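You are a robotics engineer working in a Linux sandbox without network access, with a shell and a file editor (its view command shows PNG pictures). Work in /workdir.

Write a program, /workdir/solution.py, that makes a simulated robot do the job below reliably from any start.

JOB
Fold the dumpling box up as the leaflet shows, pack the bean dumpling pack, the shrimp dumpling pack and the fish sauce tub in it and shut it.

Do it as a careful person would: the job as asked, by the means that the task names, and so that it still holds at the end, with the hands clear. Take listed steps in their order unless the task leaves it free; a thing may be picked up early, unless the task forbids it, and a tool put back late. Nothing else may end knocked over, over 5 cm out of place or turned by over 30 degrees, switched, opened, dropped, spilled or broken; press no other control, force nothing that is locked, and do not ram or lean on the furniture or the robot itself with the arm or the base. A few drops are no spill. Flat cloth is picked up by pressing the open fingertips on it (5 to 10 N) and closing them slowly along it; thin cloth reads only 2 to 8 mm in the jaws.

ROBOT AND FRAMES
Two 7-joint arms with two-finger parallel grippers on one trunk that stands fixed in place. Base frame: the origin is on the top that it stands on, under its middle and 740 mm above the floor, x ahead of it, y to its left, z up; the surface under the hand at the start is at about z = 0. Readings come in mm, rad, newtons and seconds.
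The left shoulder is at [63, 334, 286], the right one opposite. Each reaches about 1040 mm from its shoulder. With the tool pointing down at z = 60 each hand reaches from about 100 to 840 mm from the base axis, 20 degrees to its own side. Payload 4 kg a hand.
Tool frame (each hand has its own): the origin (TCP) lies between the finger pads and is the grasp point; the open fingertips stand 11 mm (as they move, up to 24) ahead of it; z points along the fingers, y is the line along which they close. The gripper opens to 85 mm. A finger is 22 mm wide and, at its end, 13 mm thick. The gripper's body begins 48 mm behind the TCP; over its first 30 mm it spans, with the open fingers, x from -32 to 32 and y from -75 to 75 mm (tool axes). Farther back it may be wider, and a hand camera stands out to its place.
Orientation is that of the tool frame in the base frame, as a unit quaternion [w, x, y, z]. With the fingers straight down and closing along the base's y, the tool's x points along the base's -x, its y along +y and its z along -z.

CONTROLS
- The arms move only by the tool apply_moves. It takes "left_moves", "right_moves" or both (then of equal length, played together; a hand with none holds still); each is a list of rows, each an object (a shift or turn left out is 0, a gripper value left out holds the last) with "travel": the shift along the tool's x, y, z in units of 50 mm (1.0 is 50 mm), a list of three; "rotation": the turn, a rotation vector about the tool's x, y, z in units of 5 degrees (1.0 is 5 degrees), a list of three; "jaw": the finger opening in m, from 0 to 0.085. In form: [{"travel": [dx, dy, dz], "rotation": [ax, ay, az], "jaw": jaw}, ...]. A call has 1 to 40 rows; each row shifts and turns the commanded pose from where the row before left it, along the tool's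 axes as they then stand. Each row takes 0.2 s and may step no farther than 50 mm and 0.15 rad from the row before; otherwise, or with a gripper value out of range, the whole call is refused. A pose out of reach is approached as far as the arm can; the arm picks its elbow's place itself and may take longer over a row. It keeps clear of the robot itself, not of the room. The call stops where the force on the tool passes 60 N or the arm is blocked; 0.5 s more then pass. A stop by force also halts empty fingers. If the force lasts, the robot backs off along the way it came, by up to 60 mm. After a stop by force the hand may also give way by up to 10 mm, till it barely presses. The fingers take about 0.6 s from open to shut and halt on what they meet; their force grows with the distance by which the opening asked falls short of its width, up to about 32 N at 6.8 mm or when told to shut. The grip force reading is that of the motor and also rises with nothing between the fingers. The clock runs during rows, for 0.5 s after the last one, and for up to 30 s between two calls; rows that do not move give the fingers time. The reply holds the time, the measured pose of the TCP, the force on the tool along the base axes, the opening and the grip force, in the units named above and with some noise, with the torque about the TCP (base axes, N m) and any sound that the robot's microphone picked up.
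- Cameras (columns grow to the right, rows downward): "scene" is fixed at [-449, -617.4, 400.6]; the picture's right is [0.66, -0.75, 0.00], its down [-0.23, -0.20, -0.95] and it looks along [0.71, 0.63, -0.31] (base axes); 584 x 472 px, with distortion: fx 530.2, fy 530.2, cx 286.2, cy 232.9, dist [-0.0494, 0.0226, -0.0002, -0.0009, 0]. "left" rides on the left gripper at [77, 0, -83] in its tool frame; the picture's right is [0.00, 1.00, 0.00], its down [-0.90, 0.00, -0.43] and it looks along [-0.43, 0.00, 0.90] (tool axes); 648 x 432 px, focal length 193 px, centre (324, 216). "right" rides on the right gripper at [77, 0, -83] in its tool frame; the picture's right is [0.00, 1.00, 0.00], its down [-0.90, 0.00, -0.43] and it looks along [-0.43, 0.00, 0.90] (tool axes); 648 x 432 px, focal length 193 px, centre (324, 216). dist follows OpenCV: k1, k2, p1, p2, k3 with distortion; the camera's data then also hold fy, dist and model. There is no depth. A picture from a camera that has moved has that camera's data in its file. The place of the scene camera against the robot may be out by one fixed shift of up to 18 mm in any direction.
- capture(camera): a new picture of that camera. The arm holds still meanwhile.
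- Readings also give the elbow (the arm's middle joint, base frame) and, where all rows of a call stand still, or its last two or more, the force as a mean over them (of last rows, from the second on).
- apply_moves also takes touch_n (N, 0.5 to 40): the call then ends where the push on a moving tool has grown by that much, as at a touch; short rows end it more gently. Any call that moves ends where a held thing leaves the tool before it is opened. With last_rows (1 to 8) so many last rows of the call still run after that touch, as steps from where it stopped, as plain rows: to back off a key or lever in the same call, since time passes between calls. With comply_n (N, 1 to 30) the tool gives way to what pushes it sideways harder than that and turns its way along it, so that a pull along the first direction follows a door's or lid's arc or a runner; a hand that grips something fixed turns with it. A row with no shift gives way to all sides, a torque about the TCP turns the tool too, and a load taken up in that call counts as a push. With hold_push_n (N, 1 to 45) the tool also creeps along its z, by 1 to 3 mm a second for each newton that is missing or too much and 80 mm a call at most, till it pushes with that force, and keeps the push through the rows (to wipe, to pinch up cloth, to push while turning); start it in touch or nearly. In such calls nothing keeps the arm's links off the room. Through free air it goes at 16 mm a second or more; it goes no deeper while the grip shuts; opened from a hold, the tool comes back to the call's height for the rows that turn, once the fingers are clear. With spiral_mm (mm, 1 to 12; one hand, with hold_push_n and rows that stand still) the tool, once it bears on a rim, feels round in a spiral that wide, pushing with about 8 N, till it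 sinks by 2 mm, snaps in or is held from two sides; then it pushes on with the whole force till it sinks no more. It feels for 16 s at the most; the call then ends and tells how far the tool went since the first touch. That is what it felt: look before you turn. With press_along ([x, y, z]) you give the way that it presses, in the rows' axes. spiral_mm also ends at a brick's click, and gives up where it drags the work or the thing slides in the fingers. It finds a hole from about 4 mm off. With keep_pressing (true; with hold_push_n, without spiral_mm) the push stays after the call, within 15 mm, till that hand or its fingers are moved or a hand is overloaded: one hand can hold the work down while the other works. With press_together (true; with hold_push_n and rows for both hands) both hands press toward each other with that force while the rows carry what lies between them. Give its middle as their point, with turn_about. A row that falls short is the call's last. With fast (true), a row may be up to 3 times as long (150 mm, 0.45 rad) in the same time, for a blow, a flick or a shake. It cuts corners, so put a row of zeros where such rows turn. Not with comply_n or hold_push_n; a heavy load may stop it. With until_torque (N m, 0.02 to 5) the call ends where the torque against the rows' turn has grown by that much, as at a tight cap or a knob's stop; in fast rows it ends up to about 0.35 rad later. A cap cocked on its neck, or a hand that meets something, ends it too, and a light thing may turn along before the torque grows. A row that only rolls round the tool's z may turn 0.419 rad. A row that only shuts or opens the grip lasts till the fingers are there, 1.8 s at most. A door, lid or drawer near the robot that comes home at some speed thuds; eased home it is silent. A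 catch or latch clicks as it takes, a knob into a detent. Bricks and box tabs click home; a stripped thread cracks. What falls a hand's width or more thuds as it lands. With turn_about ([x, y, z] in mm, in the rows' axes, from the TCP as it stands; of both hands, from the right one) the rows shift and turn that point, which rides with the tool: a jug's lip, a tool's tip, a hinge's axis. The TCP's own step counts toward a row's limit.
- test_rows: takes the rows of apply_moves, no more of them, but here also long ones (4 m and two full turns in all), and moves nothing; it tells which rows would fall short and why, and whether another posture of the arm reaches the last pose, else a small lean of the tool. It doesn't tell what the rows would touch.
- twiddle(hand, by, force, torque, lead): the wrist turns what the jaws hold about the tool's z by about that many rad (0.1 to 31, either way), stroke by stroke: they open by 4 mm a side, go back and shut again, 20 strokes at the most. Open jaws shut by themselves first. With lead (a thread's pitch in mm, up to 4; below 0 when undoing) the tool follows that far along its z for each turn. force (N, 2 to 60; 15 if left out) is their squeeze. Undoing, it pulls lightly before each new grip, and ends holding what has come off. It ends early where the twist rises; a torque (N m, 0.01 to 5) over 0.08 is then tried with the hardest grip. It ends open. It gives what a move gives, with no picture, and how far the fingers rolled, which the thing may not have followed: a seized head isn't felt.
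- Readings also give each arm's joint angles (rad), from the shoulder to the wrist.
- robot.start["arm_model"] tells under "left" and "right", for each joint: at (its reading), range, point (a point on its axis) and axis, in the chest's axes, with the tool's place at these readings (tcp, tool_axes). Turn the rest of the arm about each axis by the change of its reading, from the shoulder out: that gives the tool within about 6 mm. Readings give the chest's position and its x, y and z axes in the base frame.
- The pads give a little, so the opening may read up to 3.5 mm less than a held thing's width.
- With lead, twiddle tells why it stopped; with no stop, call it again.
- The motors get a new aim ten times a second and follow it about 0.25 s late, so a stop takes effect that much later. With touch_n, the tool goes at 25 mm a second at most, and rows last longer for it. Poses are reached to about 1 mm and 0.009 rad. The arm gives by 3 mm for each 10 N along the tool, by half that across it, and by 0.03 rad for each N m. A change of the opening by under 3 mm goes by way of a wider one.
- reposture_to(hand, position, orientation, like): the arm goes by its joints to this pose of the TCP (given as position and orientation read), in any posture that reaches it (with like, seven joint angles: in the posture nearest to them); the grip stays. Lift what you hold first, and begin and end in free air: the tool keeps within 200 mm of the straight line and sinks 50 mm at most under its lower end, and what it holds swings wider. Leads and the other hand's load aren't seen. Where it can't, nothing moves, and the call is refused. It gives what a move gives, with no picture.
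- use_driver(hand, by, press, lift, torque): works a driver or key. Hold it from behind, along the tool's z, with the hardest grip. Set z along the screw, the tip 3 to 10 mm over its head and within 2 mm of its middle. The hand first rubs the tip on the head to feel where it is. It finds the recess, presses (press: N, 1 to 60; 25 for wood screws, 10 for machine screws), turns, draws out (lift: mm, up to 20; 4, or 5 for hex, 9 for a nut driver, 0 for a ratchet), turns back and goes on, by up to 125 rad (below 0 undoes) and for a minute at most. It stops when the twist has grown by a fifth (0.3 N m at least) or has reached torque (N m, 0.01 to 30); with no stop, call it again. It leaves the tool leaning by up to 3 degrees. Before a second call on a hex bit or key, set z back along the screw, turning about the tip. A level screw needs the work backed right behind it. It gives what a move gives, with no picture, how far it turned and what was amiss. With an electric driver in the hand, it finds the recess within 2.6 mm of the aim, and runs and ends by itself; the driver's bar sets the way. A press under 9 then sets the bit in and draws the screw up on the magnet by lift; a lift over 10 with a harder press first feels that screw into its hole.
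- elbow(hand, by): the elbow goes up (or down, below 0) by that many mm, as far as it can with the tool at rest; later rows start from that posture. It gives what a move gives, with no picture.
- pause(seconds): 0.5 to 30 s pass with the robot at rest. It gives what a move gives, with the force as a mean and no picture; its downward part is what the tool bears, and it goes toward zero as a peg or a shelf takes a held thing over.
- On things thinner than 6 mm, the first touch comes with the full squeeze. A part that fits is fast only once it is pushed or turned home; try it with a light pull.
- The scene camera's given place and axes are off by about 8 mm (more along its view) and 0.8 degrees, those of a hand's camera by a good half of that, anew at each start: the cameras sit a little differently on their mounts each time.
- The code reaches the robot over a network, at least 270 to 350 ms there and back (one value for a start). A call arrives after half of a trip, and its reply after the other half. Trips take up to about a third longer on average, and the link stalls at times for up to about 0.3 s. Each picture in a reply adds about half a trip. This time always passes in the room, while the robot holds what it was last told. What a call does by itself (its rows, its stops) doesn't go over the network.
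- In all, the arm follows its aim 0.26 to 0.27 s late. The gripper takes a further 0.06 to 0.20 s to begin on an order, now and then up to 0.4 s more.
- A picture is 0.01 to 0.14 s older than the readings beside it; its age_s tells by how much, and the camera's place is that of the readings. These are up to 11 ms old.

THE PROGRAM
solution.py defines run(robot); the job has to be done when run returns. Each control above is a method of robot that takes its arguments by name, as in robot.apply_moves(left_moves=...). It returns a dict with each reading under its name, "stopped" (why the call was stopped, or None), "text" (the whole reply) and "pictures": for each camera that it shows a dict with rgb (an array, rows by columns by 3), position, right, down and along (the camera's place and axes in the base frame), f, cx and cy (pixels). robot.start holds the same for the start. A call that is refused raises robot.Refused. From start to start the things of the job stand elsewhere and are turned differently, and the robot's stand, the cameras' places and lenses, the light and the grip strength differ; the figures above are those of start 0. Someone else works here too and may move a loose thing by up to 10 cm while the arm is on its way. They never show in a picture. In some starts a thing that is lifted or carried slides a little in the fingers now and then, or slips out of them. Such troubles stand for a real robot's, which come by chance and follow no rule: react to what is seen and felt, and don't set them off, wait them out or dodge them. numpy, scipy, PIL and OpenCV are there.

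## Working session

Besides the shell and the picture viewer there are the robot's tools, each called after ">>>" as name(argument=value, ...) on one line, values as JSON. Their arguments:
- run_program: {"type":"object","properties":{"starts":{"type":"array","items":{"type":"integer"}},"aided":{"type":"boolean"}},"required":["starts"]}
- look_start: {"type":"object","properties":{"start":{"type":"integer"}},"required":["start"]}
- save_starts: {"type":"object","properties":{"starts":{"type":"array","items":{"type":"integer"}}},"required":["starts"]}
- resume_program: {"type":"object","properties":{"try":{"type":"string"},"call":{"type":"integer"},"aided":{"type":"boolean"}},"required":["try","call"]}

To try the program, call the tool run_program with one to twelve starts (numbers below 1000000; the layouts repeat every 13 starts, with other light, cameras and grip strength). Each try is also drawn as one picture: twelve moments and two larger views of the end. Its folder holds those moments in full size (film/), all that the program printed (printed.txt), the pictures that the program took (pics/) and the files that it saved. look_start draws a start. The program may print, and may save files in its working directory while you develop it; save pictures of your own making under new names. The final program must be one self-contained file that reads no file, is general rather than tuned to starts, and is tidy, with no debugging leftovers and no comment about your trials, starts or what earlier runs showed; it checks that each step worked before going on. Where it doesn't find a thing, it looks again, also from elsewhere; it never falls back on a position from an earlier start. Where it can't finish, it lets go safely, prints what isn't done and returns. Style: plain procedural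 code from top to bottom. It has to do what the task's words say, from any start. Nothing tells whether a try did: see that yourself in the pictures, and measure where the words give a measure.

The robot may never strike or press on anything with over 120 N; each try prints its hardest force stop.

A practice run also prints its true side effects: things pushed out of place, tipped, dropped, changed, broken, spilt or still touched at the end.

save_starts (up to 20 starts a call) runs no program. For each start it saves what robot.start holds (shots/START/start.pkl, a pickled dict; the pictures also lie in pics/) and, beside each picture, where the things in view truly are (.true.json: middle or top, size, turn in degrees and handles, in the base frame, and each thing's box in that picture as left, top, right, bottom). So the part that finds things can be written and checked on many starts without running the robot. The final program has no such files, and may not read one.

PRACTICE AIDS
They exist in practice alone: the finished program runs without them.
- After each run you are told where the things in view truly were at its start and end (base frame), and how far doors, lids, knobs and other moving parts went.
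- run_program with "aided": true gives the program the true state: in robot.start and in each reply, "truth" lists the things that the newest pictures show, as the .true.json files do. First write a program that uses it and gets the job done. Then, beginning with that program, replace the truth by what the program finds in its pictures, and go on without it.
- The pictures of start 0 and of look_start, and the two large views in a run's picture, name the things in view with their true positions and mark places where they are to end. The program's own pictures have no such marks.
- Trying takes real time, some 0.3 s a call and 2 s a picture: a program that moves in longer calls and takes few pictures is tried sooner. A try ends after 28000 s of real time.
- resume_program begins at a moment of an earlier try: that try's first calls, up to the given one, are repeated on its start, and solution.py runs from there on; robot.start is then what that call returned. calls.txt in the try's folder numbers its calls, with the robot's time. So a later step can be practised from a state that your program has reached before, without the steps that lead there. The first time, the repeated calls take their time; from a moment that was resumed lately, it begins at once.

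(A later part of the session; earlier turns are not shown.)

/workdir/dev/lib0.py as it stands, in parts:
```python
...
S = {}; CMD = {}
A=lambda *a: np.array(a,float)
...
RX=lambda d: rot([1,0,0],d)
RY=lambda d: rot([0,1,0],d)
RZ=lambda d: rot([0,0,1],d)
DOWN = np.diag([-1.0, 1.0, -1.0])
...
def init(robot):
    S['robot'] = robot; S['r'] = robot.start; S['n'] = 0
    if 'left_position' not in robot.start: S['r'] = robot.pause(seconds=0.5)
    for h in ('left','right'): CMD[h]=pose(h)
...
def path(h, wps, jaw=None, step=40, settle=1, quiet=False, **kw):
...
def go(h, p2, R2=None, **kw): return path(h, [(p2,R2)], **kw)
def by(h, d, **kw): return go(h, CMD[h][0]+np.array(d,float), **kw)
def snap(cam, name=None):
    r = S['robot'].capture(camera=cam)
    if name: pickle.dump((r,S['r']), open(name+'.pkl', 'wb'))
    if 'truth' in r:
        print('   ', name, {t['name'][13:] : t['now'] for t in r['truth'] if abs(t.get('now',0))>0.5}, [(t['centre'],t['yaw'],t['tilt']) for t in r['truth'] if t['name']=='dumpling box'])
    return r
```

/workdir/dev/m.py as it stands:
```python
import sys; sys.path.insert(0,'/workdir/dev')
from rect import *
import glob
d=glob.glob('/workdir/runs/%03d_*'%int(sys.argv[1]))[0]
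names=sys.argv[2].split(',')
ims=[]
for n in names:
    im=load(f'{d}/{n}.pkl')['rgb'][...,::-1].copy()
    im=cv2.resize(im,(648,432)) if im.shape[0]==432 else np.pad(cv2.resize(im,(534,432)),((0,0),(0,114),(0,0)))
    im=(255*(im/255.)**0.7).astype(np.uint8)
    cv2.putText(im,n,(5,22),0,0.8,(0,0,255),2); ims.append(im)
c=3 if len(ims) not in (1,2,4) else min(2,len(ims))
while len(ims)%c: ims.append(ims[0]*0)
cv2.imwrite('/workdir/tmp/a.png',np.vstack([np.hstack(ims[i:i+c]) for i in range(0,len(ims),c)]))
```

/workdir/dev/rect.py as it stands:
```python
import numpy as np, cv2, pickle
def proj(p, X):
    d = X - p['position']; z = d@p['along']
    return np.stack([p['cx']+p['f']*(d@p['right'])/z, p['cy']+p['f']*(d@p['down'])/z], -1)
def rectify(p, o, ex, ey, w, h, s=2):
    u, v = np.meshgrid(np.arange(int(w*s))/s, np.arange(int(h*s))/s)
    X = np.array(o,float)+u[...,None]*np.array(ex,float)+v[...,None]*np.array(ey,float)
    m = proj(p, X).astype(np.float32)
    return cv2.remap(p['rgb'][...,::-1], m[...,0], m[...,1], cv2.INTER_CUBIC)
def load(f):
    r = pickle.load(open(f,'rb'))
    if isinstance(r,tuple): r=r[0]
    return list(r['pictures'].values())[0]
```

>>> run_program(starts=[0], aided=true)

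```text
start 0: the program ran to its end; ended at 88 s after 35 calls; force stops 0; side effects: order box is still touched; picture: runs/009_start0/film.png
truly, at the start (base frame, mm): dumpling box middle [168.0, 161.0, 1.0], turned -90.0 degrees; bean dumpling pack middle [183.0, -280.0, 9.0], turned 75.0 degrees; dumpling box inside top [172.0, 161.0, 2.0], turned -90.0 degrees; shrimp dumpling pack middle [122.0, -185.0, 9.0], turned 179.0 degrees; fish sauce tub middle [15.0, -201.0, 9.0], turned -102.0 degrees; dumpling box right lid wing middle [342.0, 58.0, 1.0], turned to 0.0 degrees (shut 90.0, open 0.0); leaflet middle [394.0, -228.0, 133.0], turned -89.0 degrees; dumpling box right back ear middle [254.0, 54.0, 1.0], turned to 0.0 degrees (shut 90.0, open 0.0); dumpling box lid middle [341.0, 161.0, 1.0], turned to -0.0 degrees (shut 90.0, open 0.0); dumpling box tuck flap middle [425.0, 162.0, 1.0], turned to -0.0 degrees (shut 90.0, open 0.0); dumpling box back wall middle [255.0, 161.0, 1.0], turned to -0.0 degrees (shut 90.0, open 0.0); dumpling box right outer wall middle [168.0, 41.0, 1.0], turned to -0.0 degrees (shut 90.0, open 0.0); dumpling box right wall top middle [168.0, 4.0, 1.0], turned to 0.0 degrees (shut 90.0, open 0.0); dumpling box right inner wall middle [168.0, -31.0, 1.0], turned to 0.0 degrees (shut 90.0, open 0.0); dumpling box left lid wing middle [342.0, 264.0, 1.0], turned to 0.0 degrees (shut 90.0, open 0.0); dumpling box left back ear middle [253.0, 268.0, 1.0], turned to 0.0 degrees (shut 90.0, open 0.0)
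truly, at the end (base frame, mm): dumpling box middle [170.0, 160.0, 1.0], turned -90.0 degrees; dumpling box inside top [174.0, 160.0, 2.0], turned -90.0 degrees; shrimp dumpling pack middle [122.0, -185.0, 9.0], turned 179.0 degrees; fish sauce tub middle [15.0, -201.0, 9.0], turned -102.0 degrees; dumpling box back wall middle [258.0, 160.0, 1.0], turned to 0.0 degrees (shut 90.0, open 0.0); dumpling box front wall middle [83.0, 159.0, 2.0], turned to 2.4 degrees (shut 90.0, open 0.0); dumpling box right back ear middle [257.0, 53.0, 1.0], turned to 0.0 degrees (shut 90.0, open 0.0); dumpling box left back ear middle [256.0, 267.0, 1.0], turned to 0.2 degrees (shut 90.0, open 0.0); dumpling box right outer wall middle [171.0, 40.0, 1.0], turned to 0.1 degrees (shut 90.0, open 0.0); dumpling box left outer wall middle [170.0, 280.0, 1.0], turned to 0.1 degrees (shut 90.0, open 0.0); dumpling box left front ear middle [84.0, 266.0, 2.0], turned to -0.0 degrees (shut 90.0, open 0.0); dumpling box right front ear middle [85.0, 52.0, 2.0], turned to -0.0 degrees (shut 90.0, open 0.0); dumpling box lid middle [344.0, 161.0, 1.0], turned to -0.0 degrees (shut 90.0, open 0.0); dumpling box right wall top middle [171.0, 3.0, 1.0], turned to -0.0 degrees (shut 90.0, open 0.0); dumpling box left wall top middle [170.0, 316.0, 1.0], turned to -0.1 degrees (shut 90.0, open 0.0); dumpling box right lid wing middle [345.0, 58.0, 1.0], turned to -0.0 degrees (shut 90.0, open 0.0)
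truly, parts that move: dumpling box right lid wing turns from 90 (shut) to 0 (open) degrees: 0 at the start, 0 to 0 on the way, -0 at the end; dumpling box right back ear turns from 90 (shut) to 0 (open) degrees: 0 at the start, 0 to 0.1 on the way, 0 at the end; dumpling box lid turns from 90 (shut) to 0 (open) degrees: -0 at the start, -0 to -0 on the way, -0 at the end; dumpling box tuck flap turns from 90 (shut) to 0 (open) degrees: -0 at the start, -0 to -0 on the way, -0 at the end; dumpling box back wall turns from 90 (shut) to 0 (open) degrees: -0 at the start, -0 to 0.8 on the way, 0 at the end; dumpling box right outer wall turns from 90 (shut) to 0 (open) degrees: -0 at the start, -0 to 0.2 on the way, 0.1 at the end; dumpling box right wall top turns from 90 (shut) to 0 (open) degrees: 0 at the start, 0 to 0 on the way, -0 at the end; dumpling box right inner wall turns from 90 (shut) to 0 (open) degrees: 0 at the start, 0 to 0 on the way, 0 at the end
 r [ 30.4 161.2  35.9] e [2.4 1.2 0.9] [-0.2  0.   0. ] F [-0.1, 0.7, 0.3] g 30.3 t 10.2  
q r [ 30.4 161.2  35.9] e [2.4 1.2 0.9] [-0.2  0.   0. ] F [-0.1, 0.7, 0.3] g 30.3 t 10.2 [1.86, 0.79, 0.37, 1.69, -0.39, 0.74, 1.84] 
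 l [209.6 160.7  27.5] e [0. 0. 0.] [0.1 0.1 0.1] F [-1.7, 3.1, 20.8] g 0.0 t 19.6  
q l [209.6 160.7  27.5] e [0. 0. 0.] [0.1 0.1 0.1] F [-1.7, 3.1, 20.8] g 0.0 t 19.6 [0.8, 0.64, 0.29, 2.33, -0.64, 0.61, 0.08] 
 r [ 30.4 160.6  23.6] e [0. 0. 0.] [-0.1  0.1  0. ] F [0.0, -0.8, 0.6] g 30.3 t 22.1  ['stopped in row 8 (right hand): the force on the to']
 r [ 35.6 159.3  23.7] e [-3.7 -0.7  0.9] [-0.1  0.5  0.3] F [-4.7, 1.0, 0.4] g 30.3 t 26.4  
 r [ 38.9 158.9  45.3] e [-4.3 -1.1 -0.8] [-0.3  0.5  0.3] F [-4.7, -0.3, -0.1] g 30.3 t 30.1  
    a {'back wall': 0.8, 'front wall': 16.7} [([168.0, 160.0, 2.0], -90.0, 1)]
 r [ 54.  159.6  45.3] e [-0.2 -0.4 -0.8] [-0.1  0.1  0. ] F [-0.7, -0.1, 0.5] g 30.3 t 32.8  
    None {'front wall': 2.4} [([171.0, 160.0, 1.0], -90.0, 0)]
[-0.05, 0.06, -0.12]
    b45 {'front wall': 2.4} [([171.0, 160.0, 1.0], -90.0, 0)]
 r [ 78.4 160.5  45.3] e [-0.6  0.5 -0.8] [-0.1  0.1  0. ] F [0.6, 0.4, 0.1] g 30.3 t 40.0  
    None {'front wall': 2.4} [([170.0, 160.0, 1.0], -90.0, 0)]
[0.03, -0.16, 0.1]
    b70 {'front wall': 2.4} [([170.0, 160.0, 1.0], -90.0, 0)]
 r [102.  161.2  45.6] e [-0.3  1.2 -0.5] [-0.1  0.1  0. ] F [0.2, 0.5, -0.9] g 30.3 t 48.6  
    None {'front wall': 2.4} [([170.0, 160.0, 1.0], -90.0, 0)]
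[0.02, 0.0, -0.17]
    b90 {'front wall': 2.4} [([170.0, 160.0, 1.0], -90.0, 0)]
 r [119.5 160.   68. ] e [0.8 0.  0.2] [-0.1  0.1  0. ] F [0.5, -0.4, -0.2] g 30.3 t 59.4  
    c110 {'front wall': 2.4} [([170.0, 160.0, 1.0], -90.0, 0)]
[-0.08, 0.38, -0.05]
    b110 {'front wall': 2.4} [([170.0, 160.0, 1.0], -90.0, 0)]
 r [139.3 160.   67. ] e [-0.8  0.  -0.8] [-0.1  0.1  0. ] F [0.0, -0.6, -0.1] g 30.3 t 71.4  
    c130 {'front wall': 2.4} [([170.0, 160.0, 1.0], -90.0, 0)]
[0.03, -0.09, 0.09]
    b130 {'front wall': 2.4} [([170.0, 160.0, 1.0], -90.0, 0)]
    None {'front wall': 2.4} [([170.0, 160.0, 1.0], -90.0, 0)]
```

```bash
cd /workdir; cat dev/lib0.py > solution.py; cat >> solution.py <<'E'
def run(robot):
    init(robot)
    go('left',[350,250,150],RZ(90)@DOWN,jaw=0,quiet=True)
    path('right',[([190,-100,200],DOWN),([180,-50,100],DOWN),([170,120,50],DOWN),([28,160,35],DOWN)],jaw=30,quiet=True)
    go('left',[280,180,100],RY(20)@RZ(179)@DOWN,jaw=0,quiet=True)
    go('left',[210,160,40],jaw=0,quiet=True)
    go('left',[210,160,15],step=3,touch_n=3,quiet=True)
    by('left',[0,0,0],settle=6,hold_push_n=20,keep_pressing=True,press_along=list(CMD['left'][1].T@A(0,0,-1)),quiet=True)
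    go('right',[28,160,15],step=2,touch_n=2,quiet=True)
    by('right',[0,0,-0.8],quiet=True); z=CMD['right'][0][2]
    hx=114.3
    go('right',[hx-68-11+4,160,z],step=1,settle=2)
    def P(th,press=0,dz=0): return A(hx-(68-press)*np.cos(np.radians(th))-11,160,z+(68-press)*np.sin(np.radians(th))+dz)
    for a in (0,20,40):
        path('right',[(P(t,4),None) for t in (a+5,a+10,a+15,a+20)],step=2,settle=2); snap('left')
    zz=CMD['right'][0][2]
    for th in (70,90):
        go('right',[hx-68*np.cos(np.radians(th))-12,160,zz-5],step=4,settle=4); snap('left')
        print(S['r'].get('right_mean force'))
        go('right',[hx-68-12,160,z+25],step=10,settle=4,quiet=True); snap('left','b%d'%th)
    for th in (110,130):
        h=45
        go('right',[hx-40,160,z+25],step=10,quiet=True)
        go('right',[hx-h/np.tan(np.radians(th))-12,160,z+h],step=4,settle=4); snap('left','c%d'%th)
        print(S['r'].get('right_mean force'))
        go('right',[hx-68-12,160,z+25],step=10,settle=4,quiet=True); snap('left','b%d'%th)
    robot.pause(seconds=10); snap('left')
E
```

```text
(no output)
```

>>> run_program(starts=[0], aided=true)

```text
start 0: the program ran to its end; ended at 89 s after 35 calls; force stops 0; side effects: order box is still touched; picture: runs/010_start0/film.png
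truly, at the start (base frame, mm): dumpling box middle [168.0, 161.0, 1.0], turned -90.0 degrees; bean dumpling pack middle [183.0, -280.0, 9.0], turned 75.0 degrees; dumpling box inside top [172.0, 161.0, 2.0], turned -90.0 degrees; shrimp dumpling pack middle [122.0, -185.0, 9.0], turned 179.0 degrees; fish sauce tub middle [15.0, -201.0, 9.0], turned -102.0 degrees; dumpling box right lid wing middle [342.0, 58.0, 1.0], turned to 0.0 degrees (shut 90.0, open 0.0); leaflet middle [394.0, -228.0, 133.0], turned -89.0 degrees; dumpling box right back ear middle [254.0, 54.0, 1.0], turned to 0.0 degrees (shut 90.0, open 0.0); dumpling box lid middle [341.0, 161.0, 1.0], turned to -0.0 degrees (shut 90.0, open 0.0); dumpling box tuck flap middle [425.0, 162.0, 1.0], turned to -0.0 degrees (shut 90.0, open 0.0); dumpling box back wall middle [255.0, 161.0, 1.0], turned to -0.0 degrees (shut 90.0, open 0.0); dumpling box right outer wall middle [168.0, 41.0, 1.0], turned to -0.0 degrees (shut 90.0, open 0.0); dumpling box right wall top middle [168.0, 4.0, 1.0], turned to 0.0 degrees (shut 90.0, open 0.0); dumpling box right inner wall middle [168.0, -31.0, 1.0], turned to 0.0 degrees (shut 90.0, open 0.0); dumpling box left lid wing middle [342.0, 264.0, 1.0], turned to 0.0 degrees (shut 90.0, open 0.0); dumpling box left back ear middle [253.0, 268.0, 1.0], turned to 0.0 degrees (shut 90.0, open 0.0)
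truly, at the end (base frame, mm): dumpling box middle [169.0, 160.0, 1.0], turned -90.0 degrees; dumpling box inside top [173.0, 160.0, 2.0], turned -90.0 degrees; shrimp dumpling pack middle [122.0, -185.0, 9.0], turned 179.0 degrees; fish sauce tub middle [15.0, -201.0, 9.0], turned -102.0 degrees; dumpling box back wall middle [256.0, 160.0, 1.0], turned to 0.0 degrees (shut 90.0, open 0.0); dumpling box front wall middle [82.0, 160.0, 9.0], turned to 14.4 degrees (shut 90.0, open 0.0); dumpling box left back ear middle [254.0, 267.0, 1.0], turned to 0.0 degrees (shut 90.0, open 0.0); dumpling box right back ear middle [255.0, 53.0, 1.0], turned to 0.0 degrees (shut 90.0, open 0.0); dumpling box left front ear middle [83.0, 267.0, 9.0], turned to -0.8 degrees (shut 90.0, open 0.0); dumpling box right front ear middle [84.0, 53.0, 9.0], turned to -0.0 degrees (shut 90.0, open 0.0); dumpling box left outer wall middle [168.0, 280.0, 1.0], turned to 0.0 degrees (shut 90.0, open 0.0); dumpling box right outer wall middle [169.0, 40.0, 1.0], turned to 0.0 degrees (shut 90.0, open 0.0); dumpling box lid middle [342.0, 161.0, 1.0], turned to -0.0 degrees (shut 90.0, open 0.0); dumpling box left wall top middle [168.0, 316.0, 1.0], turned to -0.0 degrees (shut 90.0, open 0.0); dumpling box right wall top middle [169.0, 4.0, 1.0], turned to -0.0 degrees (shut 90.0, open 0.0); dumpling box left lid wing middle [343.0, 264.0, 1.0], turned to 0.0 degrees (shut 90.0, open 0.0)
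truly, parts that move: dumpling box right lid wing turns from 90 (shut) to 0 (open) degrees: 0 at the start, 0 to 0 on the way, 0 at the end; dumpling box right back ear turns from 90 (shut) to 0 (open) degrees: 0 at the start, 0 to 0 on the way, 0 at the end; dumpling box lid turns from 90 (shut) to 0 (open) degrees: -0 at the start, -0 to -0 on the way, -0 at the end; dumpling box tuck flap turns from 90 (shut) to 0 (open) degrees: -0 at the start, -0 to -0 on the way, -0 at the end; dumpling box back wall turns from 90 (shut) to 0 (open) degrees: -0 at the start, -0 to 0.1 on the way, 0 at the end; dumpling box right outer wall turns from 90 (shut) to 0 (open) degrees: -0 at the start, -0 to -0 on the way, 0 at the end; dumpling box right wall top turns from 90 (shut) to 0 (open) degrees: 0 at the start, 0 to 0 on the way, -0 at the end; dumpling box right inner wall turns from 90 (shut) to 0 (open) degrees: 0 at the start, 0 to 0 on the way, 0 at the end
 r [ 35.3 159.7  23.7] e [-4.  -0.3  0.8] [-0.1  0.3  0.2] F [-4.4, 0.1, 2.3] g 30.3 t 26.2  
 r [ 38.6 159.3  43.5] e [-4.6 -0.7 -1.3] [-0.5  0.3  0.2] F [-5.1, 0.1, -0.5] g 30.3 t 29.9  
    None {'front wall': 16.8} [([168.0, 160.0, 1.0], -90.0, 0)]
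 r [ 49.  159.9  63.7] e [-5.3 -0.1 -0.3] [-0.5  0.5  0.3] F [-6.1, -1.8, 2.3] g 30.3 t 34.0  
    None {'front wall': 36.0} [([168.0, 160.0, 1.0], -90.0, 0)]
 r [ 72.4 161.9  78.2] e [ 1.1  1.9 -0.1] [-0.2  0.   0. ] F [-0.5, 0.3, 1.0] g 30.3 t 38.2  
    None {'front wall': 14.4, 'left front ear': -0.9} [([168.0, 160.0, 1.0], -90.0, 0)]
 r [ 78.5 161.6  73.5] e [-0.5  1.6  0.2] [-0.1  0.   0. ] F [0.6, -0.4, -0.7] g 30.3 t 41.0  
    None {'front wall': 14.4, 'left front ear': -0.9} [([168.0, 160.0, 1.0], -90.0, 0)]
[-0.03, 0.03, -0.09]
    b70 {'front wall': 14.4, 'left front ear': -0.9} [([168.0, 160.0, 1.0], -90.0, 0)]
 r [102.6 161.   72.1] e [ 0.3  1.  -1.2] [-0.1  0.   0. ] F [0.4, 0.2, 0.1] g 30.3 t 50.3  
    None {'front wall': 14.4, 'left front ear': -0.9} [([168.0, 160.0, 1.0], -90.0, 0)]
[-0.14, 0.0, -0.08]
    b90 {'front wall': 14.4, 'left front ear': -0.9} [([168.0, 160.0, 1.0], -90.0, 0)]
 r [119.4 161.4  67.2] e [ 0.7  1.4 -0.7] [-0.2  0.   0. ] F [-0.2, 0.1, -0.8] g 30.3 t 60.7  
    c110 {'front wall': 14.4, 'left front ear': -0.9} [([168.0, 160.0, 1.0], -90.0, 0)]
[0.04, 0.2, -0.15]
    b110 {'front wall': 14.4, 'left front ear': -0.8} [([168.0, 160.0, 1.0], -90.0, 0)]
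 r [141.7 160.6  65.9] e [ 1.6  0.6 -2. ] [-0.1  0.   0. ] F [0.0, 0.6, 0.3] g 30.3 t 72.2  
    c130 {'front wall': 14.4, 'left front ear': -0.8} [([168.0, 160.0, 1.0], -90.0, 0)]
[-0.09, -0.29, -0.15]
    b130 {'front wall': 14.4, 'left front ear': -0.8} [([168.0, 160.0, 1.0], -90.0, 0)]
    None {'front wall': 14.4, 'left front ear': -0.8} [([169.0, 160.0, 1.0], -90.0, 0)]
```

```bash
cd /workdir; cat dev/lib0.py > solution.py; cat >> solution.py <<'E'
def run(robot):
    init(robot)
    go('left',[350,250,150],RZ(90)@DOWN,jaw=0,quiet=True)
    path('right',[([190,-100,200],DOWN),([180,-50,100],DOWN),([170,120,50],DOWN),([28,160,35],DOWN)],jaw=30,quiet=True)
    go('left',[280,180,100],RY(20)@RZ(179)@DOWN,jaw=0,quiet=True)
    go('left',[210,160,40],jaw=0,quiet=True)
    go('left',[210,160,15],step=3,touch_n=3,quiet=True)
    by('left',[0,0,0],settle=6,hold_push_n=20,keep_pressing=True,press_along=list(CMD['left'][1].T@A(0,0,-1)),quiet=True)
    go('right',[28,160,15],step=2,touch_n=2,quiet=True)
    by('right',[0,0,-0.8],quiet=True); z=CMD['right'][0][2]
    hx=114.3
    go('right',[hx-68-11+4,160,z],step=1,settle=2,quiet=True)
    def P(th,press=0,dz=0): return A(hx-68*np.cos(np.radians(th))-11+press,160,z+68*np.sin(np.radians(th))+dz)
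    path('right',[(P(t,4),None) for t in (5,10,15,20,25,30)],step=2,settle=2); snap('left')
    path('right',[(P(30,-20),None),(P(0,-8,1),None)],step=10,quiet=True); snap('left')
    path('right',[(P(8,3,-8),None)]+[(P(t,3,-10),None) for t in range(10,55,5)],step=3,settle=2); snap('left')
    for th in (70,90):
        go('right',[hx-68*np.cos(np.radians(th))-12,160,z+45],step=4,settle=4); snap('left')
        print(S['r'].get('right_mean force'))
        go('right',[hx-68-12,160,z+25],step=10,settle=4,quiet=True); snap('left','b%d'%th)
    for th in (110,130,145):
        h=50*np.sin(np.radians(th))
        go('right',[hx-40,160,z+25],step=10,quiet=True)
        go('right',[hx-h/np.tan(np.radians(th))-12,160,z+h],step=4,settle=4); snap('left','c%d'%th)
        print(S['r'].get('right_mean force'))
        go('right',[hx-68-12,160,z+25],step=10,settle=4,quiet=True); snap('left','b%d'%th)
    robot.pause(seconds=10); snap('left')
E
```

```text
(no output)
```

>>> run_program(starts=[0], aided=true)

```text
start 0: the program ran to its end; ended at 102 s after 40 calls; force stops 0; side effects: order box is still touched; picture: runs/011_start0/film.png
truly, at the start (base frame, mm): dumpling box middle [168.0, 161.0, 1.0], turned -90.0 degrees; bean dumpling pack middle [183.0, -280.0, 9.0], turned 75.0 degrees; dumpling box inside top [172.0, 161.0, 2.0], turned -90.0 degrees; shrimp dumpling pack middle [122.0, -185.0, 9.0], turned 179.0 degrees; fish sauce tub middle [15.0, -201.0, 9.0], turned -102.0 degrees; dumpling box right lid wing middle [342.0, 58.0, 1.0], turned to 0.0 degrees (shut 90.0, open 0.0); leaflet middle [394.0, -228.0, 133.0], turned -89.0 degrees; dumpling box right back ear middle [254.0, 54.0, 1.0], turned to 0.0 degrees (shut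 90.0, open 0.0); dumpling box lid middle [341.0, 161.0, 1.0], turned to -0.0 degrees (shut 90.0, open 0.0); dumpling box tuck flap middle [425.0, 162.0, 1.0], turned to -0.0 degrees (shut 90.0, open 0.0); dumpling box back wall middle [255.0, 161.0, 1.0], turned to -0.0 degrees (shut 90.0, open 0.0); dumpling box right outer wall middle [168.0, 41.0, 1.0], turned to -0.0 degrees (shut 90.0, open 0.0); dumpling box right wall top middle [168.0, 4.0, 1.0], turned to 0.0 degrees (shut 90.0, open 0.0); dumpling box right inner wall middle [168.0, -31.0, 1.0], turned to 0.0 degrees (shut 90.0, open 0.0); dumpling box left lid wing middle [342.0, 264.0, 1.0], turned to 0.0 degrees (shut 90.0, open 0.0); dumpling box left back ear middle [253.0, 268.0, 1.0], turned to 0.0 degrees (shut 90.0, open 0.0)
truly, at the end (base frame, mm): dumpling box middle [189.0, 158.0, 1.0], turned -89.0 degrees; dumpling box inside top [193.0, 158.0, 2.0], turned -89.0 degrees; shrimp dumpling pack middle [122.0, -185.0, 9.0], turned 179.0 degrees; fish sauce tub middle [15.0, -201.0, 9.0], turned -102.0 degrees; dumpling box back wall middle [277.0, 159.0, 1.0], turned to 0.0 degrees (shut 90.0, open 0.0); dumpling box front wall middle [122.0, 157.0, 32.0], turned to 65.5 degrees (shut 90.0, open 0.0); dumpling box left outer wall middle [188.0, 278.0, 1.0], turned to 0.1 degrees (shut 90.0, open 0.0); dumpling box left back ear middle [274.0, 266.0, 1.0], turned to 0.1 degrees (shut 90.0, open 0.0); dumpling box right outer wall middle [190.0, 38.0, 1.0], turned to 0.5 degrees (shut 90.0, open 0.0); dumpling box right back ear middle [276.0, 52.0, 1.0], turned to 0.6 degrees (shut 90.0, open 0.0); dumpling box left front ear middle [121.0, 265.0, 30.0], turned to -0.5 degrees (shut 90.0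, open 0.0); dumpling box right front ear middle [123.0, 50.0, 30.0], turned to -0.0 degrees (shut 90.0, open 0.0); dumpling box lid middle [363.0, 160.0, 1.0], turned to -0.0 degrees (shut 90.0, open 0.0); dumpling box left wall top middle [187.0, 314.0, 1.0], turned to -0.1 degrees (shut 90.0, open 0.0); dumpling box right wall top middle [191.0, 2.0, 2.0], turned to -0.0 degrees (shut 90.0, open 0.0); dumpling box left lid wing middle [362.0, 263.0, 1.0], turned to -0.0 degrees (shut 90.0, open 0.0)
truly, parts that move: dumpling box right lid wing turns from 90 (shut) to 0 (open) degrees: 0 at the start, 0 to 0 on the way, 0 at the end; dumpling box right back ear turns from 90 (shut) to 0 (open) degrees: 0 at the start, 0 to 0.6 on the way, 0.6 at the end; dumpling box lid turns from 90 (shut) to 0 (open) degrees: -0 at the start, -0.2 to -0 on the way, -0 at the end; dumpling box tuck flap turns from 90 (shut) to 0 (open) degrees: -0 at the start, -0 to -0 on the way, -0 at the end; dumpling box back wall turns from 90 (shut) to 0 (open) degrees: -0 at the start, -0 to 2.7 on the way, 0 at the end; dumpling box right outer wall turns from 90 (shut) to 0 (open) degrees: -0 at the start, -0 to 0.6 on the way, 0.5 at the end; dumpling box right wall top turns from 90 (shut) to 0 (open) degrees: 0 at the start, 0 to 0 on the way, -0 at the end; dumpling box right inner wall turns from 90 (shut) to 0 (open) degrees: 0 at the start, 0 to 0 on the way, 0 at the end
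 r [ 43.7 159.5  55.6] e [-4.7 -0.5 -1.1] [-0.3  0.3  0.2] F [-4.6, -0.8, 0.1] g 30.3 t 31.0  
    None {'front wall': 27.8} [([168.0, 160.0, 1.0], -90.0, 0)]
    None {'front wall': 8.7} [([168.0, 160.0, 1.0], -90.0, 0)]
 r [ 55.3 159.4  63.1] e [-7.3 -0.6 -1.7] [-0.2  0.5  0.3] F [-8.3, 2.9, -4.7] g 30.3 t 40.0  
    None {'front wall': 40.0, 'back wall': 2.1, 'left front ear': -10.1} [([170.0, 160.0, 3.0], -90.0, 2)]
 r [ 63.3 158.4  68.6] e [-15.7  -1.6   0.9] [-0.3  1.1  0.9] F [-19.0, -3.2, 2.0] g 30.3 t 43.1  
    None {'front wall': 44.6, 'back wall': 2.7, 'left front ear': -13.8} [([174.0, 160.0, 3.0], -89.0, 3)]
[-18.64, -2.81, 2.03]
    b70 {'front wall': 21.5, 'left front ear': -1.4} [([173.0, 159.0, 1.0], -88.0, 0)]
 r [102.2 161.5  67.2] e [-0.1  1.5 -0.5] [-0.2  0.   0. ] F [-0.1, 0.1, -0.5] g 30.3 t 52.0  
    None {'front wall': 21.5, 'left front ear': -1.3} [([173.0, 159.0, 1.0], -88.0, 0)]
[-0.14, -0.11, 0.11]
    b90 {'front wall': 21.5, 'left front ear': -1.3} [([173.0, 158.0, 1.0], -88.0, 0)]
 r [120.2 160.4  70.4] e [0.8 0.4 0.7] [-0.2  0.   0. ] F [-0.3, 0.6, -0.7] g 30.4 t 62.5  
    c110 {'front wall': 86.4, 'right outer wall': 0.6, 'right back ear': 0.6} [([190.0, 158.0, 1.0], -89.0, 0)]
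[-1.23, -0.58, 0.18]
    b110 {'front wall': 44.5, 'right outer wall': 0.6, 'right back ear': 0.6} [([190.0, 158.0, 1.0], -89.0, 0)]
 r [133.6 161.3  60.4] e [-0.8  1.3 -0.6] [-0.2  0.1  0. ] F [-2.5, -0.7, -0.6] g 30.4 t 73.7  
    c130 {'front wall': 104.7, 'right outer wall': 0.6, 'right back ear': 0.6} [([190.0, 158.0, 1.0], -89.0, 0)]
[-2.74, -0.83, -0.48]
    b130 {'front wall': 54.8, 'right outer wall': 0.6, 'right back ear': 0.6} [([190.0, 158.0, 1.0], -89.0, 0)]
 r [142.  159.   52.8] e [-1.3 -1.   1.4] [-0.2  0.2  0.1] F [-3.1, -0.1, 0.6] g 30.4 t 85.7  
    c145 {'front wall': 123.1, 'right outer wall': 0.6, 'right back ear': 0.6} [([189.0, 158.0, 1.0], -89.0, 0)]
[-2.68, 0.04, 0.09]
    b145 {'front wall': 65.5, 'right outer wall': 0.6, 'right back ear': 0.6} [([189.0, 158.0, 1.0], -89.0, 0)]
    None {'front wall': 65.5, 'right back ear': 0.6} [([189.0, 158.0, 1.0], -89.0, 0)]
```

```bash
cd /workdir; cat dev/lib0.py > solution.py; cat >> solution.py <<'E'
def run(robot):
    init(robot)
    go('left',[350,250,150],RZ(90)@DOWN,jaw=0,quiet=True)
    path('right',[([190,-100,200],DOWN),([180,-50,100],DOWN),([168,160,40],DOWN)],jaw=85,quiet=True)
    go('right',[168,160,5],step=3,touch_n=2,quiet=True)
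    by('right',[0,0,-3],settle=2)
    by('right',[0,-30,0],step=5,settle=2); snap('right')
    by('right',[0,0,30],jaw=30,quiet=True)
    Y=130
    go('right',[28,Y,35],quiet=True)
    go('left',[280,180,100],RY(25)@RZ(179)@DOWN,jaw=0,quiet=True)
    go('left',[240,Y,40],jaw=0,quiet=True)
    go('left',[240,Y,15],step=3,touch_n=3,quiet=True)
    by('left',[0,0,0],settle=6,hold_push_n=20,keep_pressing=True,press_along=list(CMD['left'][1].T@A(0,0,-1)),quiet=True)
    go('right',[28,Y,15],step=2,touch_n=2,quiet=True)
    by('right',[0,0,-0.8],quiet=True); z=CMD['right'][0][2]
    hx=114.3
    go('right',[hx-68-11+4,Y,z],step=1,settle=2,quiet=True)
    def P(th,press=0,dz=0,r=68): return A(hx-r*np.cos(np.radians(th))-11+press,Y,z+r*np.sin(np.radians(th))+dz)
    path('right',[(P(t,4),None) for t in (5,10,15,20,25,30)],step=2,settle=2); snap('left')
    path('right',[(P(30,-20),None),(P(0,-8,1),None)],step=10,quiet=True); snap('left')
    path('right',[(P(8,3,-8),None)]+[(P(t,3,-10),None) for t in range(10,65,5)],step=3,settle=2); snap('left')
    path('right',[(P(t,0,0,52),None) for t in range(80,125,10)],step=4,settle=2); snap('left','a')
    for th in (140,160,170,180,180):
        path('right',[(P(t,0,1,52),None) for t in range(120,th+1,10)],step=4,settle=3); snap('left','c%d'%th)
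        if th==180: by('right',[0,0,-3],settle=15); snap('left')
        path('right',[(P(t,0,1,52),None) for t in range(th,50,-10)],step=10,settle=2,quiet=True); snap('left','b%d'%th)
        path('right',[(P(t,0,1,52),None) for t in range(60,125,10)],step=10,quiet=True)
E
```

```text
(no output)
```

>>> run_program(starts=[0], aided=true)

```text
start 0: the program ran to its end; ended at 122 s after 52 calls; force stops 0; side effects: order box front is still touched; order box back is still touched; picture: runs/012_start0/film.png
truly, at the start (base frame, mm): dumpling box middle [168.0, 161.0, 1.0], turned -90.0 degrees; bean dumpling pack middle [183.0, -280.0, 9.0], turned 75.0 degrees; dumpling box inside top [172.0, 161.0, 2.0], turned -90.0 degrees; shrimp dumpling pack middle [122.0, -185.0, 9.0], turned 179.0 degrees; fish sauce tub middle [15.0, -201.0, 9.0], turned -102.0 degrees; dumpling box right lid wing middle [342.0, 58.0, 1.0], turned to 0.0 degrees (shut 90.0, open 0.0); leaflet middle [394.0, -228.0, 133.0], turned -89.0 degrees; dumpling box right back ear middle [254.0, 54.0, 1.0], turned to 0.0 degrees (shut 90.0, open 0.0); dumpling box lid middle [341.0, 161.0, 1.0], turned to -0.0 degrees (shut 90.0, open 0.0); dumpling box tuck flap middle [425.0, 162.0, 1.0], turned to -0.0 degrees (shut 90.0, open 0.0); dumpling box back wall middle [255.0, 161.0, 1.0], turned to -0.0 degrees (shut 90.0, open 0.0); dumpling box right outer wall middle [168.0, 41.0, 1.0], turned to -0.0 degrees (shut 90.0, open 0.0); dumpling box right wall top middle [168.0, 4.0, 1.0], turned to 0.0 degrees (shut 90.0, open 0.0); dumpling box right inner wall middle [168.0, -31.0, 1.0], turned to 0.0 degrees (shut 90.0, open 0.0); dumpling box left lid wing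 middle [342.0, 264.0, 1.0], turned to 0.0 degrees (shut 90.0, open 0.0); dumpling box left back ear middle [253.0, 268.0, 1.0], turned to 0.0 degrees (shut 90.0, open 0.0)
truly, at the end (base frame, mm): dumpling box middle [170.0, 147.0, 1.0], turned -90.0 degrees; shrimp dumpling pack middle [122.0, -185.0, 9.0], turned 179.0 degrees; fish sauce tub middle [15.0, -201.0, 9.0], turned -102.0 degrees; dumpling box back wall middle [258.0, 147.0, 1.0], turned to 0.0 degrees (shut 90.0, open 0.0); dumpling box front wall middle [134.0, 146.0, 30.0], turned to 121.0 degrees (shut 90.0, open 0.0); dumpling box right front ear middle [119.0, 47.0, 38.0], turned to -47.0 degrees (shut 90.0, open 0.0); dumpling box right back ear middle [257.0, 40.0, 1.0], turned to 0.1 degrees (shut 90.0, open 0.0); dumpling box lid middle [344.0, 148.0, 1.0], turned to 0.0 degrees (shut 90.0, open 0.0); dumpling box left front ear middle [118.0, 246.0, 38.0], turned to -47.0 degrees (shut 90.0, open 0.0); dumpling box left back ear middle [255.0, 254.0, 1.0], turned to 0.1 degrees (shut 90.0, open 0.0); dumpling box right outer wall middle [171.0, 27.0, 1.0], turned to 0.0 degrees (shut 90.0, open 0.0); dumpling box right lid wing middle [345.0, 45.0, 1.0], turned to 0.1 degrees (shut 90.0, open 0.0); dumpling box left outer wall middle [169.0, 267.0, 1.0], turned to 0.0 degrees (shut 90.0, open 0.0); dumpling box left lid wing middle [344.0, 251.0, 1.0], turned to 0.1 degrees (shut 90.0, open 0.0); dumpling box right wall top middle [171.0, -10.0, 1.0], turned to -0.0 degrees (shut 90.0, open 0.0); dumpling box tuck flap middle [427.0, 148.0, 1.0], turned to -0.0 degrees (shut 90.0, open 0.0)
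truly, parts that move: dumpling box right lid wing turns from 90 (shut) to 0 (open) degrees: 0 at the start, 0 to 0.1 on the way, 0.1 at the end; dumpling box right back ear turns from 90 (shut) to 0 (open) degrees: 0 at the start, 0 to 0.1 on the way, 0.1 at the end; dumpling box lid turns from 90 (shut) to 0 (open) degrees: -0 at the start, -0 to -0 on the way, 0 at the end; dumpling box tuck flap turns from 90 (shut) to 0 (open) degrees: -0 at the start, -0 to -0 on the way, -0 at the end; dumpling box back wall turns from 90 (shut) to 0 (open) degrees: -0 at the start, -0 to 7 on the way, 0 at the end; dumpling box right outer wall turns from 90 (shut) to 0 (open) degrees: -0 at the start, -0 to 0.1 on the way, 0 at the end; dumpling box right wall top turns from 90 (shut) to 0 (open) degrees: 0 at the start, 0 to 0 on the way, -0 at the end; dumpling box right inner wall turns from 90 (shut) to 0 (open) degrees: 0 at the start, 0 to 0 on the way, 0 at the end
7  57.5] e [-7.7  0.7  0.8] [-0.3  0.7  0.3] F [-9.9, -0.5, 2.1] g 30.0 t 41.1  
    None {'back wall': 7.0, 'front wall': 11.3} [([168.0, 146.0, 7.0], -89.0, 7)]
    None {} [([168.0, 146.0, 1.0], -89.0, 0)]
 r [ 63.9 131.1  76.8] e [-8.4  1.1  5.2] [-0.3  0.6 -0.1] F [-9.9, -0.3, 9.6] g 30.2 t 50.8  
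    None {'front wall': 51.8} [([170.0, 147.0, 1.0], -90.0, 0)]
 r [128.1 129.8  68.8] e [-1.2 -0.2  1.1] [-0.2  0.1  0. ] F [-1.0, 1.2, 0.2] g 29.8 t 56.2  
    a {'back wall': 0.7, 'front wall': 117.6} [([170.0, 147.0, 2.0], -90.0, 1)]
 r [141.9 130.8  59. ] e [-1.2  0.8  1.9] [-0.2  0.1  0. ] F [-1.5, 0.5, 0.6] g 29.8 t 59.5  
    c140 {'front wall': 137.8} [([170.0, 147.0, 1.0], -90.0, 0)]
    b140 {'front wall': 74.9} [([170.0, 147.0, 1.0], -90.0, 0)]
 r [148.4 130.8  48. ] e [-3.8  0.8  6.5] [-0.1  0.   0. ] F [-3.6, -3.5, 13.8] g 31.2 t 70.1  
    c160 {'front wall': 152.3, 'right front ear': -22.1, 'left front ear': -22.1} [([170.0, 147.0, 1.0], -90.0, 0)]
    b160 {'front wall': 85.9, 'right front ear': -9.6, 'left front ear': -9.6} [([170.0, 147.0, 1.0], -90.0, 0)]
 r [151.1 130.8  42.2] e [-3.4  0.8  9.5] [-0.2 -0.1 -0.1] F [-2.6, -3.5, 18.2] g 31.2 t 81.7  
    c170 {'front wall': 159.6, 'right front ear': -40.5, 'left front ear': -40.6} [([170.0, 147.0, 1.0], -90.0, 0)]
    b170 {'front wall': 151.0, 'right front ear': -27.8, 'left front ear': -27.8} [([170.0, 147.0, 1.0], -90.0, 0)]
 r [154.5 130.   34.3] e [-0.8  0.  10.6] [-0.2 -0.2  0. ] F [-4.4, -5.6, 25.0] g 31.8 t 93.6  
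    c180 {'front wall': 168.8, 'right front ear': -81.9, 'left front ear': -81.9} [([170.0, 147.0, 1.0], -90.0, 0)]
 r [154.5 130.4  33.6] e [-0.8  0.4 12.9] [-0.3 -0.3 -0.2] F [-4.6, -6.6, 30.5] g 31.8 t 98.1  
    None {'front wall': 169.6, 'right front ear': -81.9, 'left front ear': -81.9} [([170.0, 147.0, 1.0], -90.0, 0)]
    b180 {'front wall': 152.1, 'right front ear': -46.0, 'left front ear': -46.0} [([170.0, 147.0, 1.0], -90.0, 0)]
 r [154.2 131.7  34. ] e [-1.1  1.7 10.3] [ 0.  -0.2 -0.1] F [-3.9, -2.1, 20.5] g 31.0 t 110.7  
    c180 {'front wall': 168.4, 'right front ear': -81.9, 'left front ear': -81.9} [([170.0, 147.0, 1.0], -90.0, 0)]
 r [154.3 132.1  33.2] e [-1.   2.1 12.5] [-0.1 -0.2 -0.1] F [-4.9, -2.9, 27.4] g 31.5 t 115.3  
    None {'front wall': 169.2, 'right front ear': -81.9, 'left front ear': -81.9} [([170.0, 147.0, 1.0], -90.0, 0)]
    b180 {'front wall': 154.6, 'right front ear': -47.4, 'left front ear': -47.4} [([170.0, 147.0, 1.0], -90.0, 0)]
```

```bash
cd /workdir; head -8 runs/012_start0/printed.txt | cut -c1-200
```

```text
 r [168.6 161.4  12.6] e [0.  1.9 2.8] [0. 0. 0.] F [-0.5, -2.0, 6.3] g 85.4 t 12.7  
 r [168.  132.4  12. ] e [-0.6  2.9  2.2] [ 0.5 -0.1  0. ] F [0.0, 1.4, 5.1] g 85.9 t 15.1  
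    None {} [([168.0, 147.0, 1.0], -89.0, 0)]
 r [ 40.7 130.7  57.5] e [-7.7  0.7  0.8] [-0.3  0.7  0.3] F [-9.9, -0.5, 2.1] g 30.0 t 41.1  
    None {'back wall': 7.0, 'front wall': 11.3} [([168.0, 146.0, 7.0], -89.0, 7)]
    None {} [([168.0, 146.0, 1.0], -89.0, 0)]
 r [ 63.9 131.1  76.8] e [-8.4  1.1  5.2] [-0.3  0.6 -0.1] F [-9.9, -0.3, 9.6] g 30.2 t 50.8  
    None {'front wall': 51.8} [([170.0, 147.0, 1.0], -90.0, 0)]
```

```bash
cd /workdir
cat dev/lib0.py > solution.py; cat >> solution.py <<'E'
def run(robot):
    init(robot)
    go('left',[350,250,150],RZ(90)@DOWN,jaw=0,quiet=True)
    path('right',[([190,-100,200],DOWN),([180,-50,100],DOWN),([168,100,60],DOWN)],jaw=85,quiet=True)
    for R,jaw,dy in ((DOWN,85,-10),(RX(25)@DOWN,85,10),(RY(-20)@DOWN,0,10),(RX(25)@DOWN,0,-10)):
        go('right',[168,140,60],R,jaw=jaw,quiet=True,settle=3)
        go('right',[168,140,5],step=3,touch_n=2,quiet=True)
        by('right',[0,0,-6],settle=2,quiet=True)
        by('right',[0,dy*2,0],step=2,settle=2); r=snap('right')
        by('right',[0,0,30],quiet=True)
    c=[t for t in r['truth'] if t['name']=='dumpling box'][0]['centre']
    X=c[0]+82; hy=c[1]-83.3
    go('right',[X,hy-48-18,40],RZ(90)@DOWN,jaw=0,quiet=True)
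    go('left',[300,220,100],RY(25)@RZ(179)@DOWN,jaw=0,quiet=True)
    go('left',[X+15,c[1]+60,40],RX(-10)@RY(25)@RZ(179)@DOWN,quiet=True)
    by('left',[0,0,-30],step=3,touch_n=3,quiet=True)
    by('left',[0,0,0],settle=6,hold_push_n=20,keep_pressing=True,press_along=list(CMD['left'][1].T@A(0,0,-1)),quiet=True)
    by('right',[0,0,-25],step=2,touch_n=2,quiet=True)
    by('right',[0,0,-0.8],quiet=True); z=CMD['right'][0][2]
    def P(th,press=0,dz=0,r=48): return A(X,hy-r*np.cos(np.radians(th))-11+press,z+r*np.sin(np.radians(th))+dz)
    go('right',P(0,4),step=1,settle=2)
    path('right',[(P(t,4),None) for t in (5,10,15,20,25,30)],step=2,settle=2); snap('left')
    path('right',[(P(30,-20),None),(P(0,-8,1),None)],step=10,quiet=True); snap('left')
    path('right',[(P(8,3,-5),None)]+[(P(t,3,-6),None) for t in range(10,65,5)],step=3,settle=2); snap('left')
    path('right',[(P(t,0,0,36),None) for t in range(80,125,10)],step=4,settle=2); snap('left','a')
    for th in (150,160,170,180):
        path('right',[(P(t,0,1,36),None) for t in range(120,th+1,10)],step=4,settle=3); snap('left','c%d'%th)
        if th==180: by('right',[0,0,-6],settle=5); snap('left')
        path('right',[(P(t,0,1,36),None) for t in range(th,50,-10)],step=10,settle=2,quiet=True); snap('left','b%d'%th)
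        if th<180: path('right',[(P(t,0,1,36),None) for t in range(60,125,10)],step=10,quiet=True)
    path('right',[(P(60,0,40),None),(P(120,22,40),None),(P(120,22,-5),None)],step=20,quiet=True)
    for th in (60,30):
        go('right',P(th,22,1,36),step=4); snap('left'); go('right',P(120,22,-5),step=10,quiet=True); snap('left')
E
```

```text
(no output)
```

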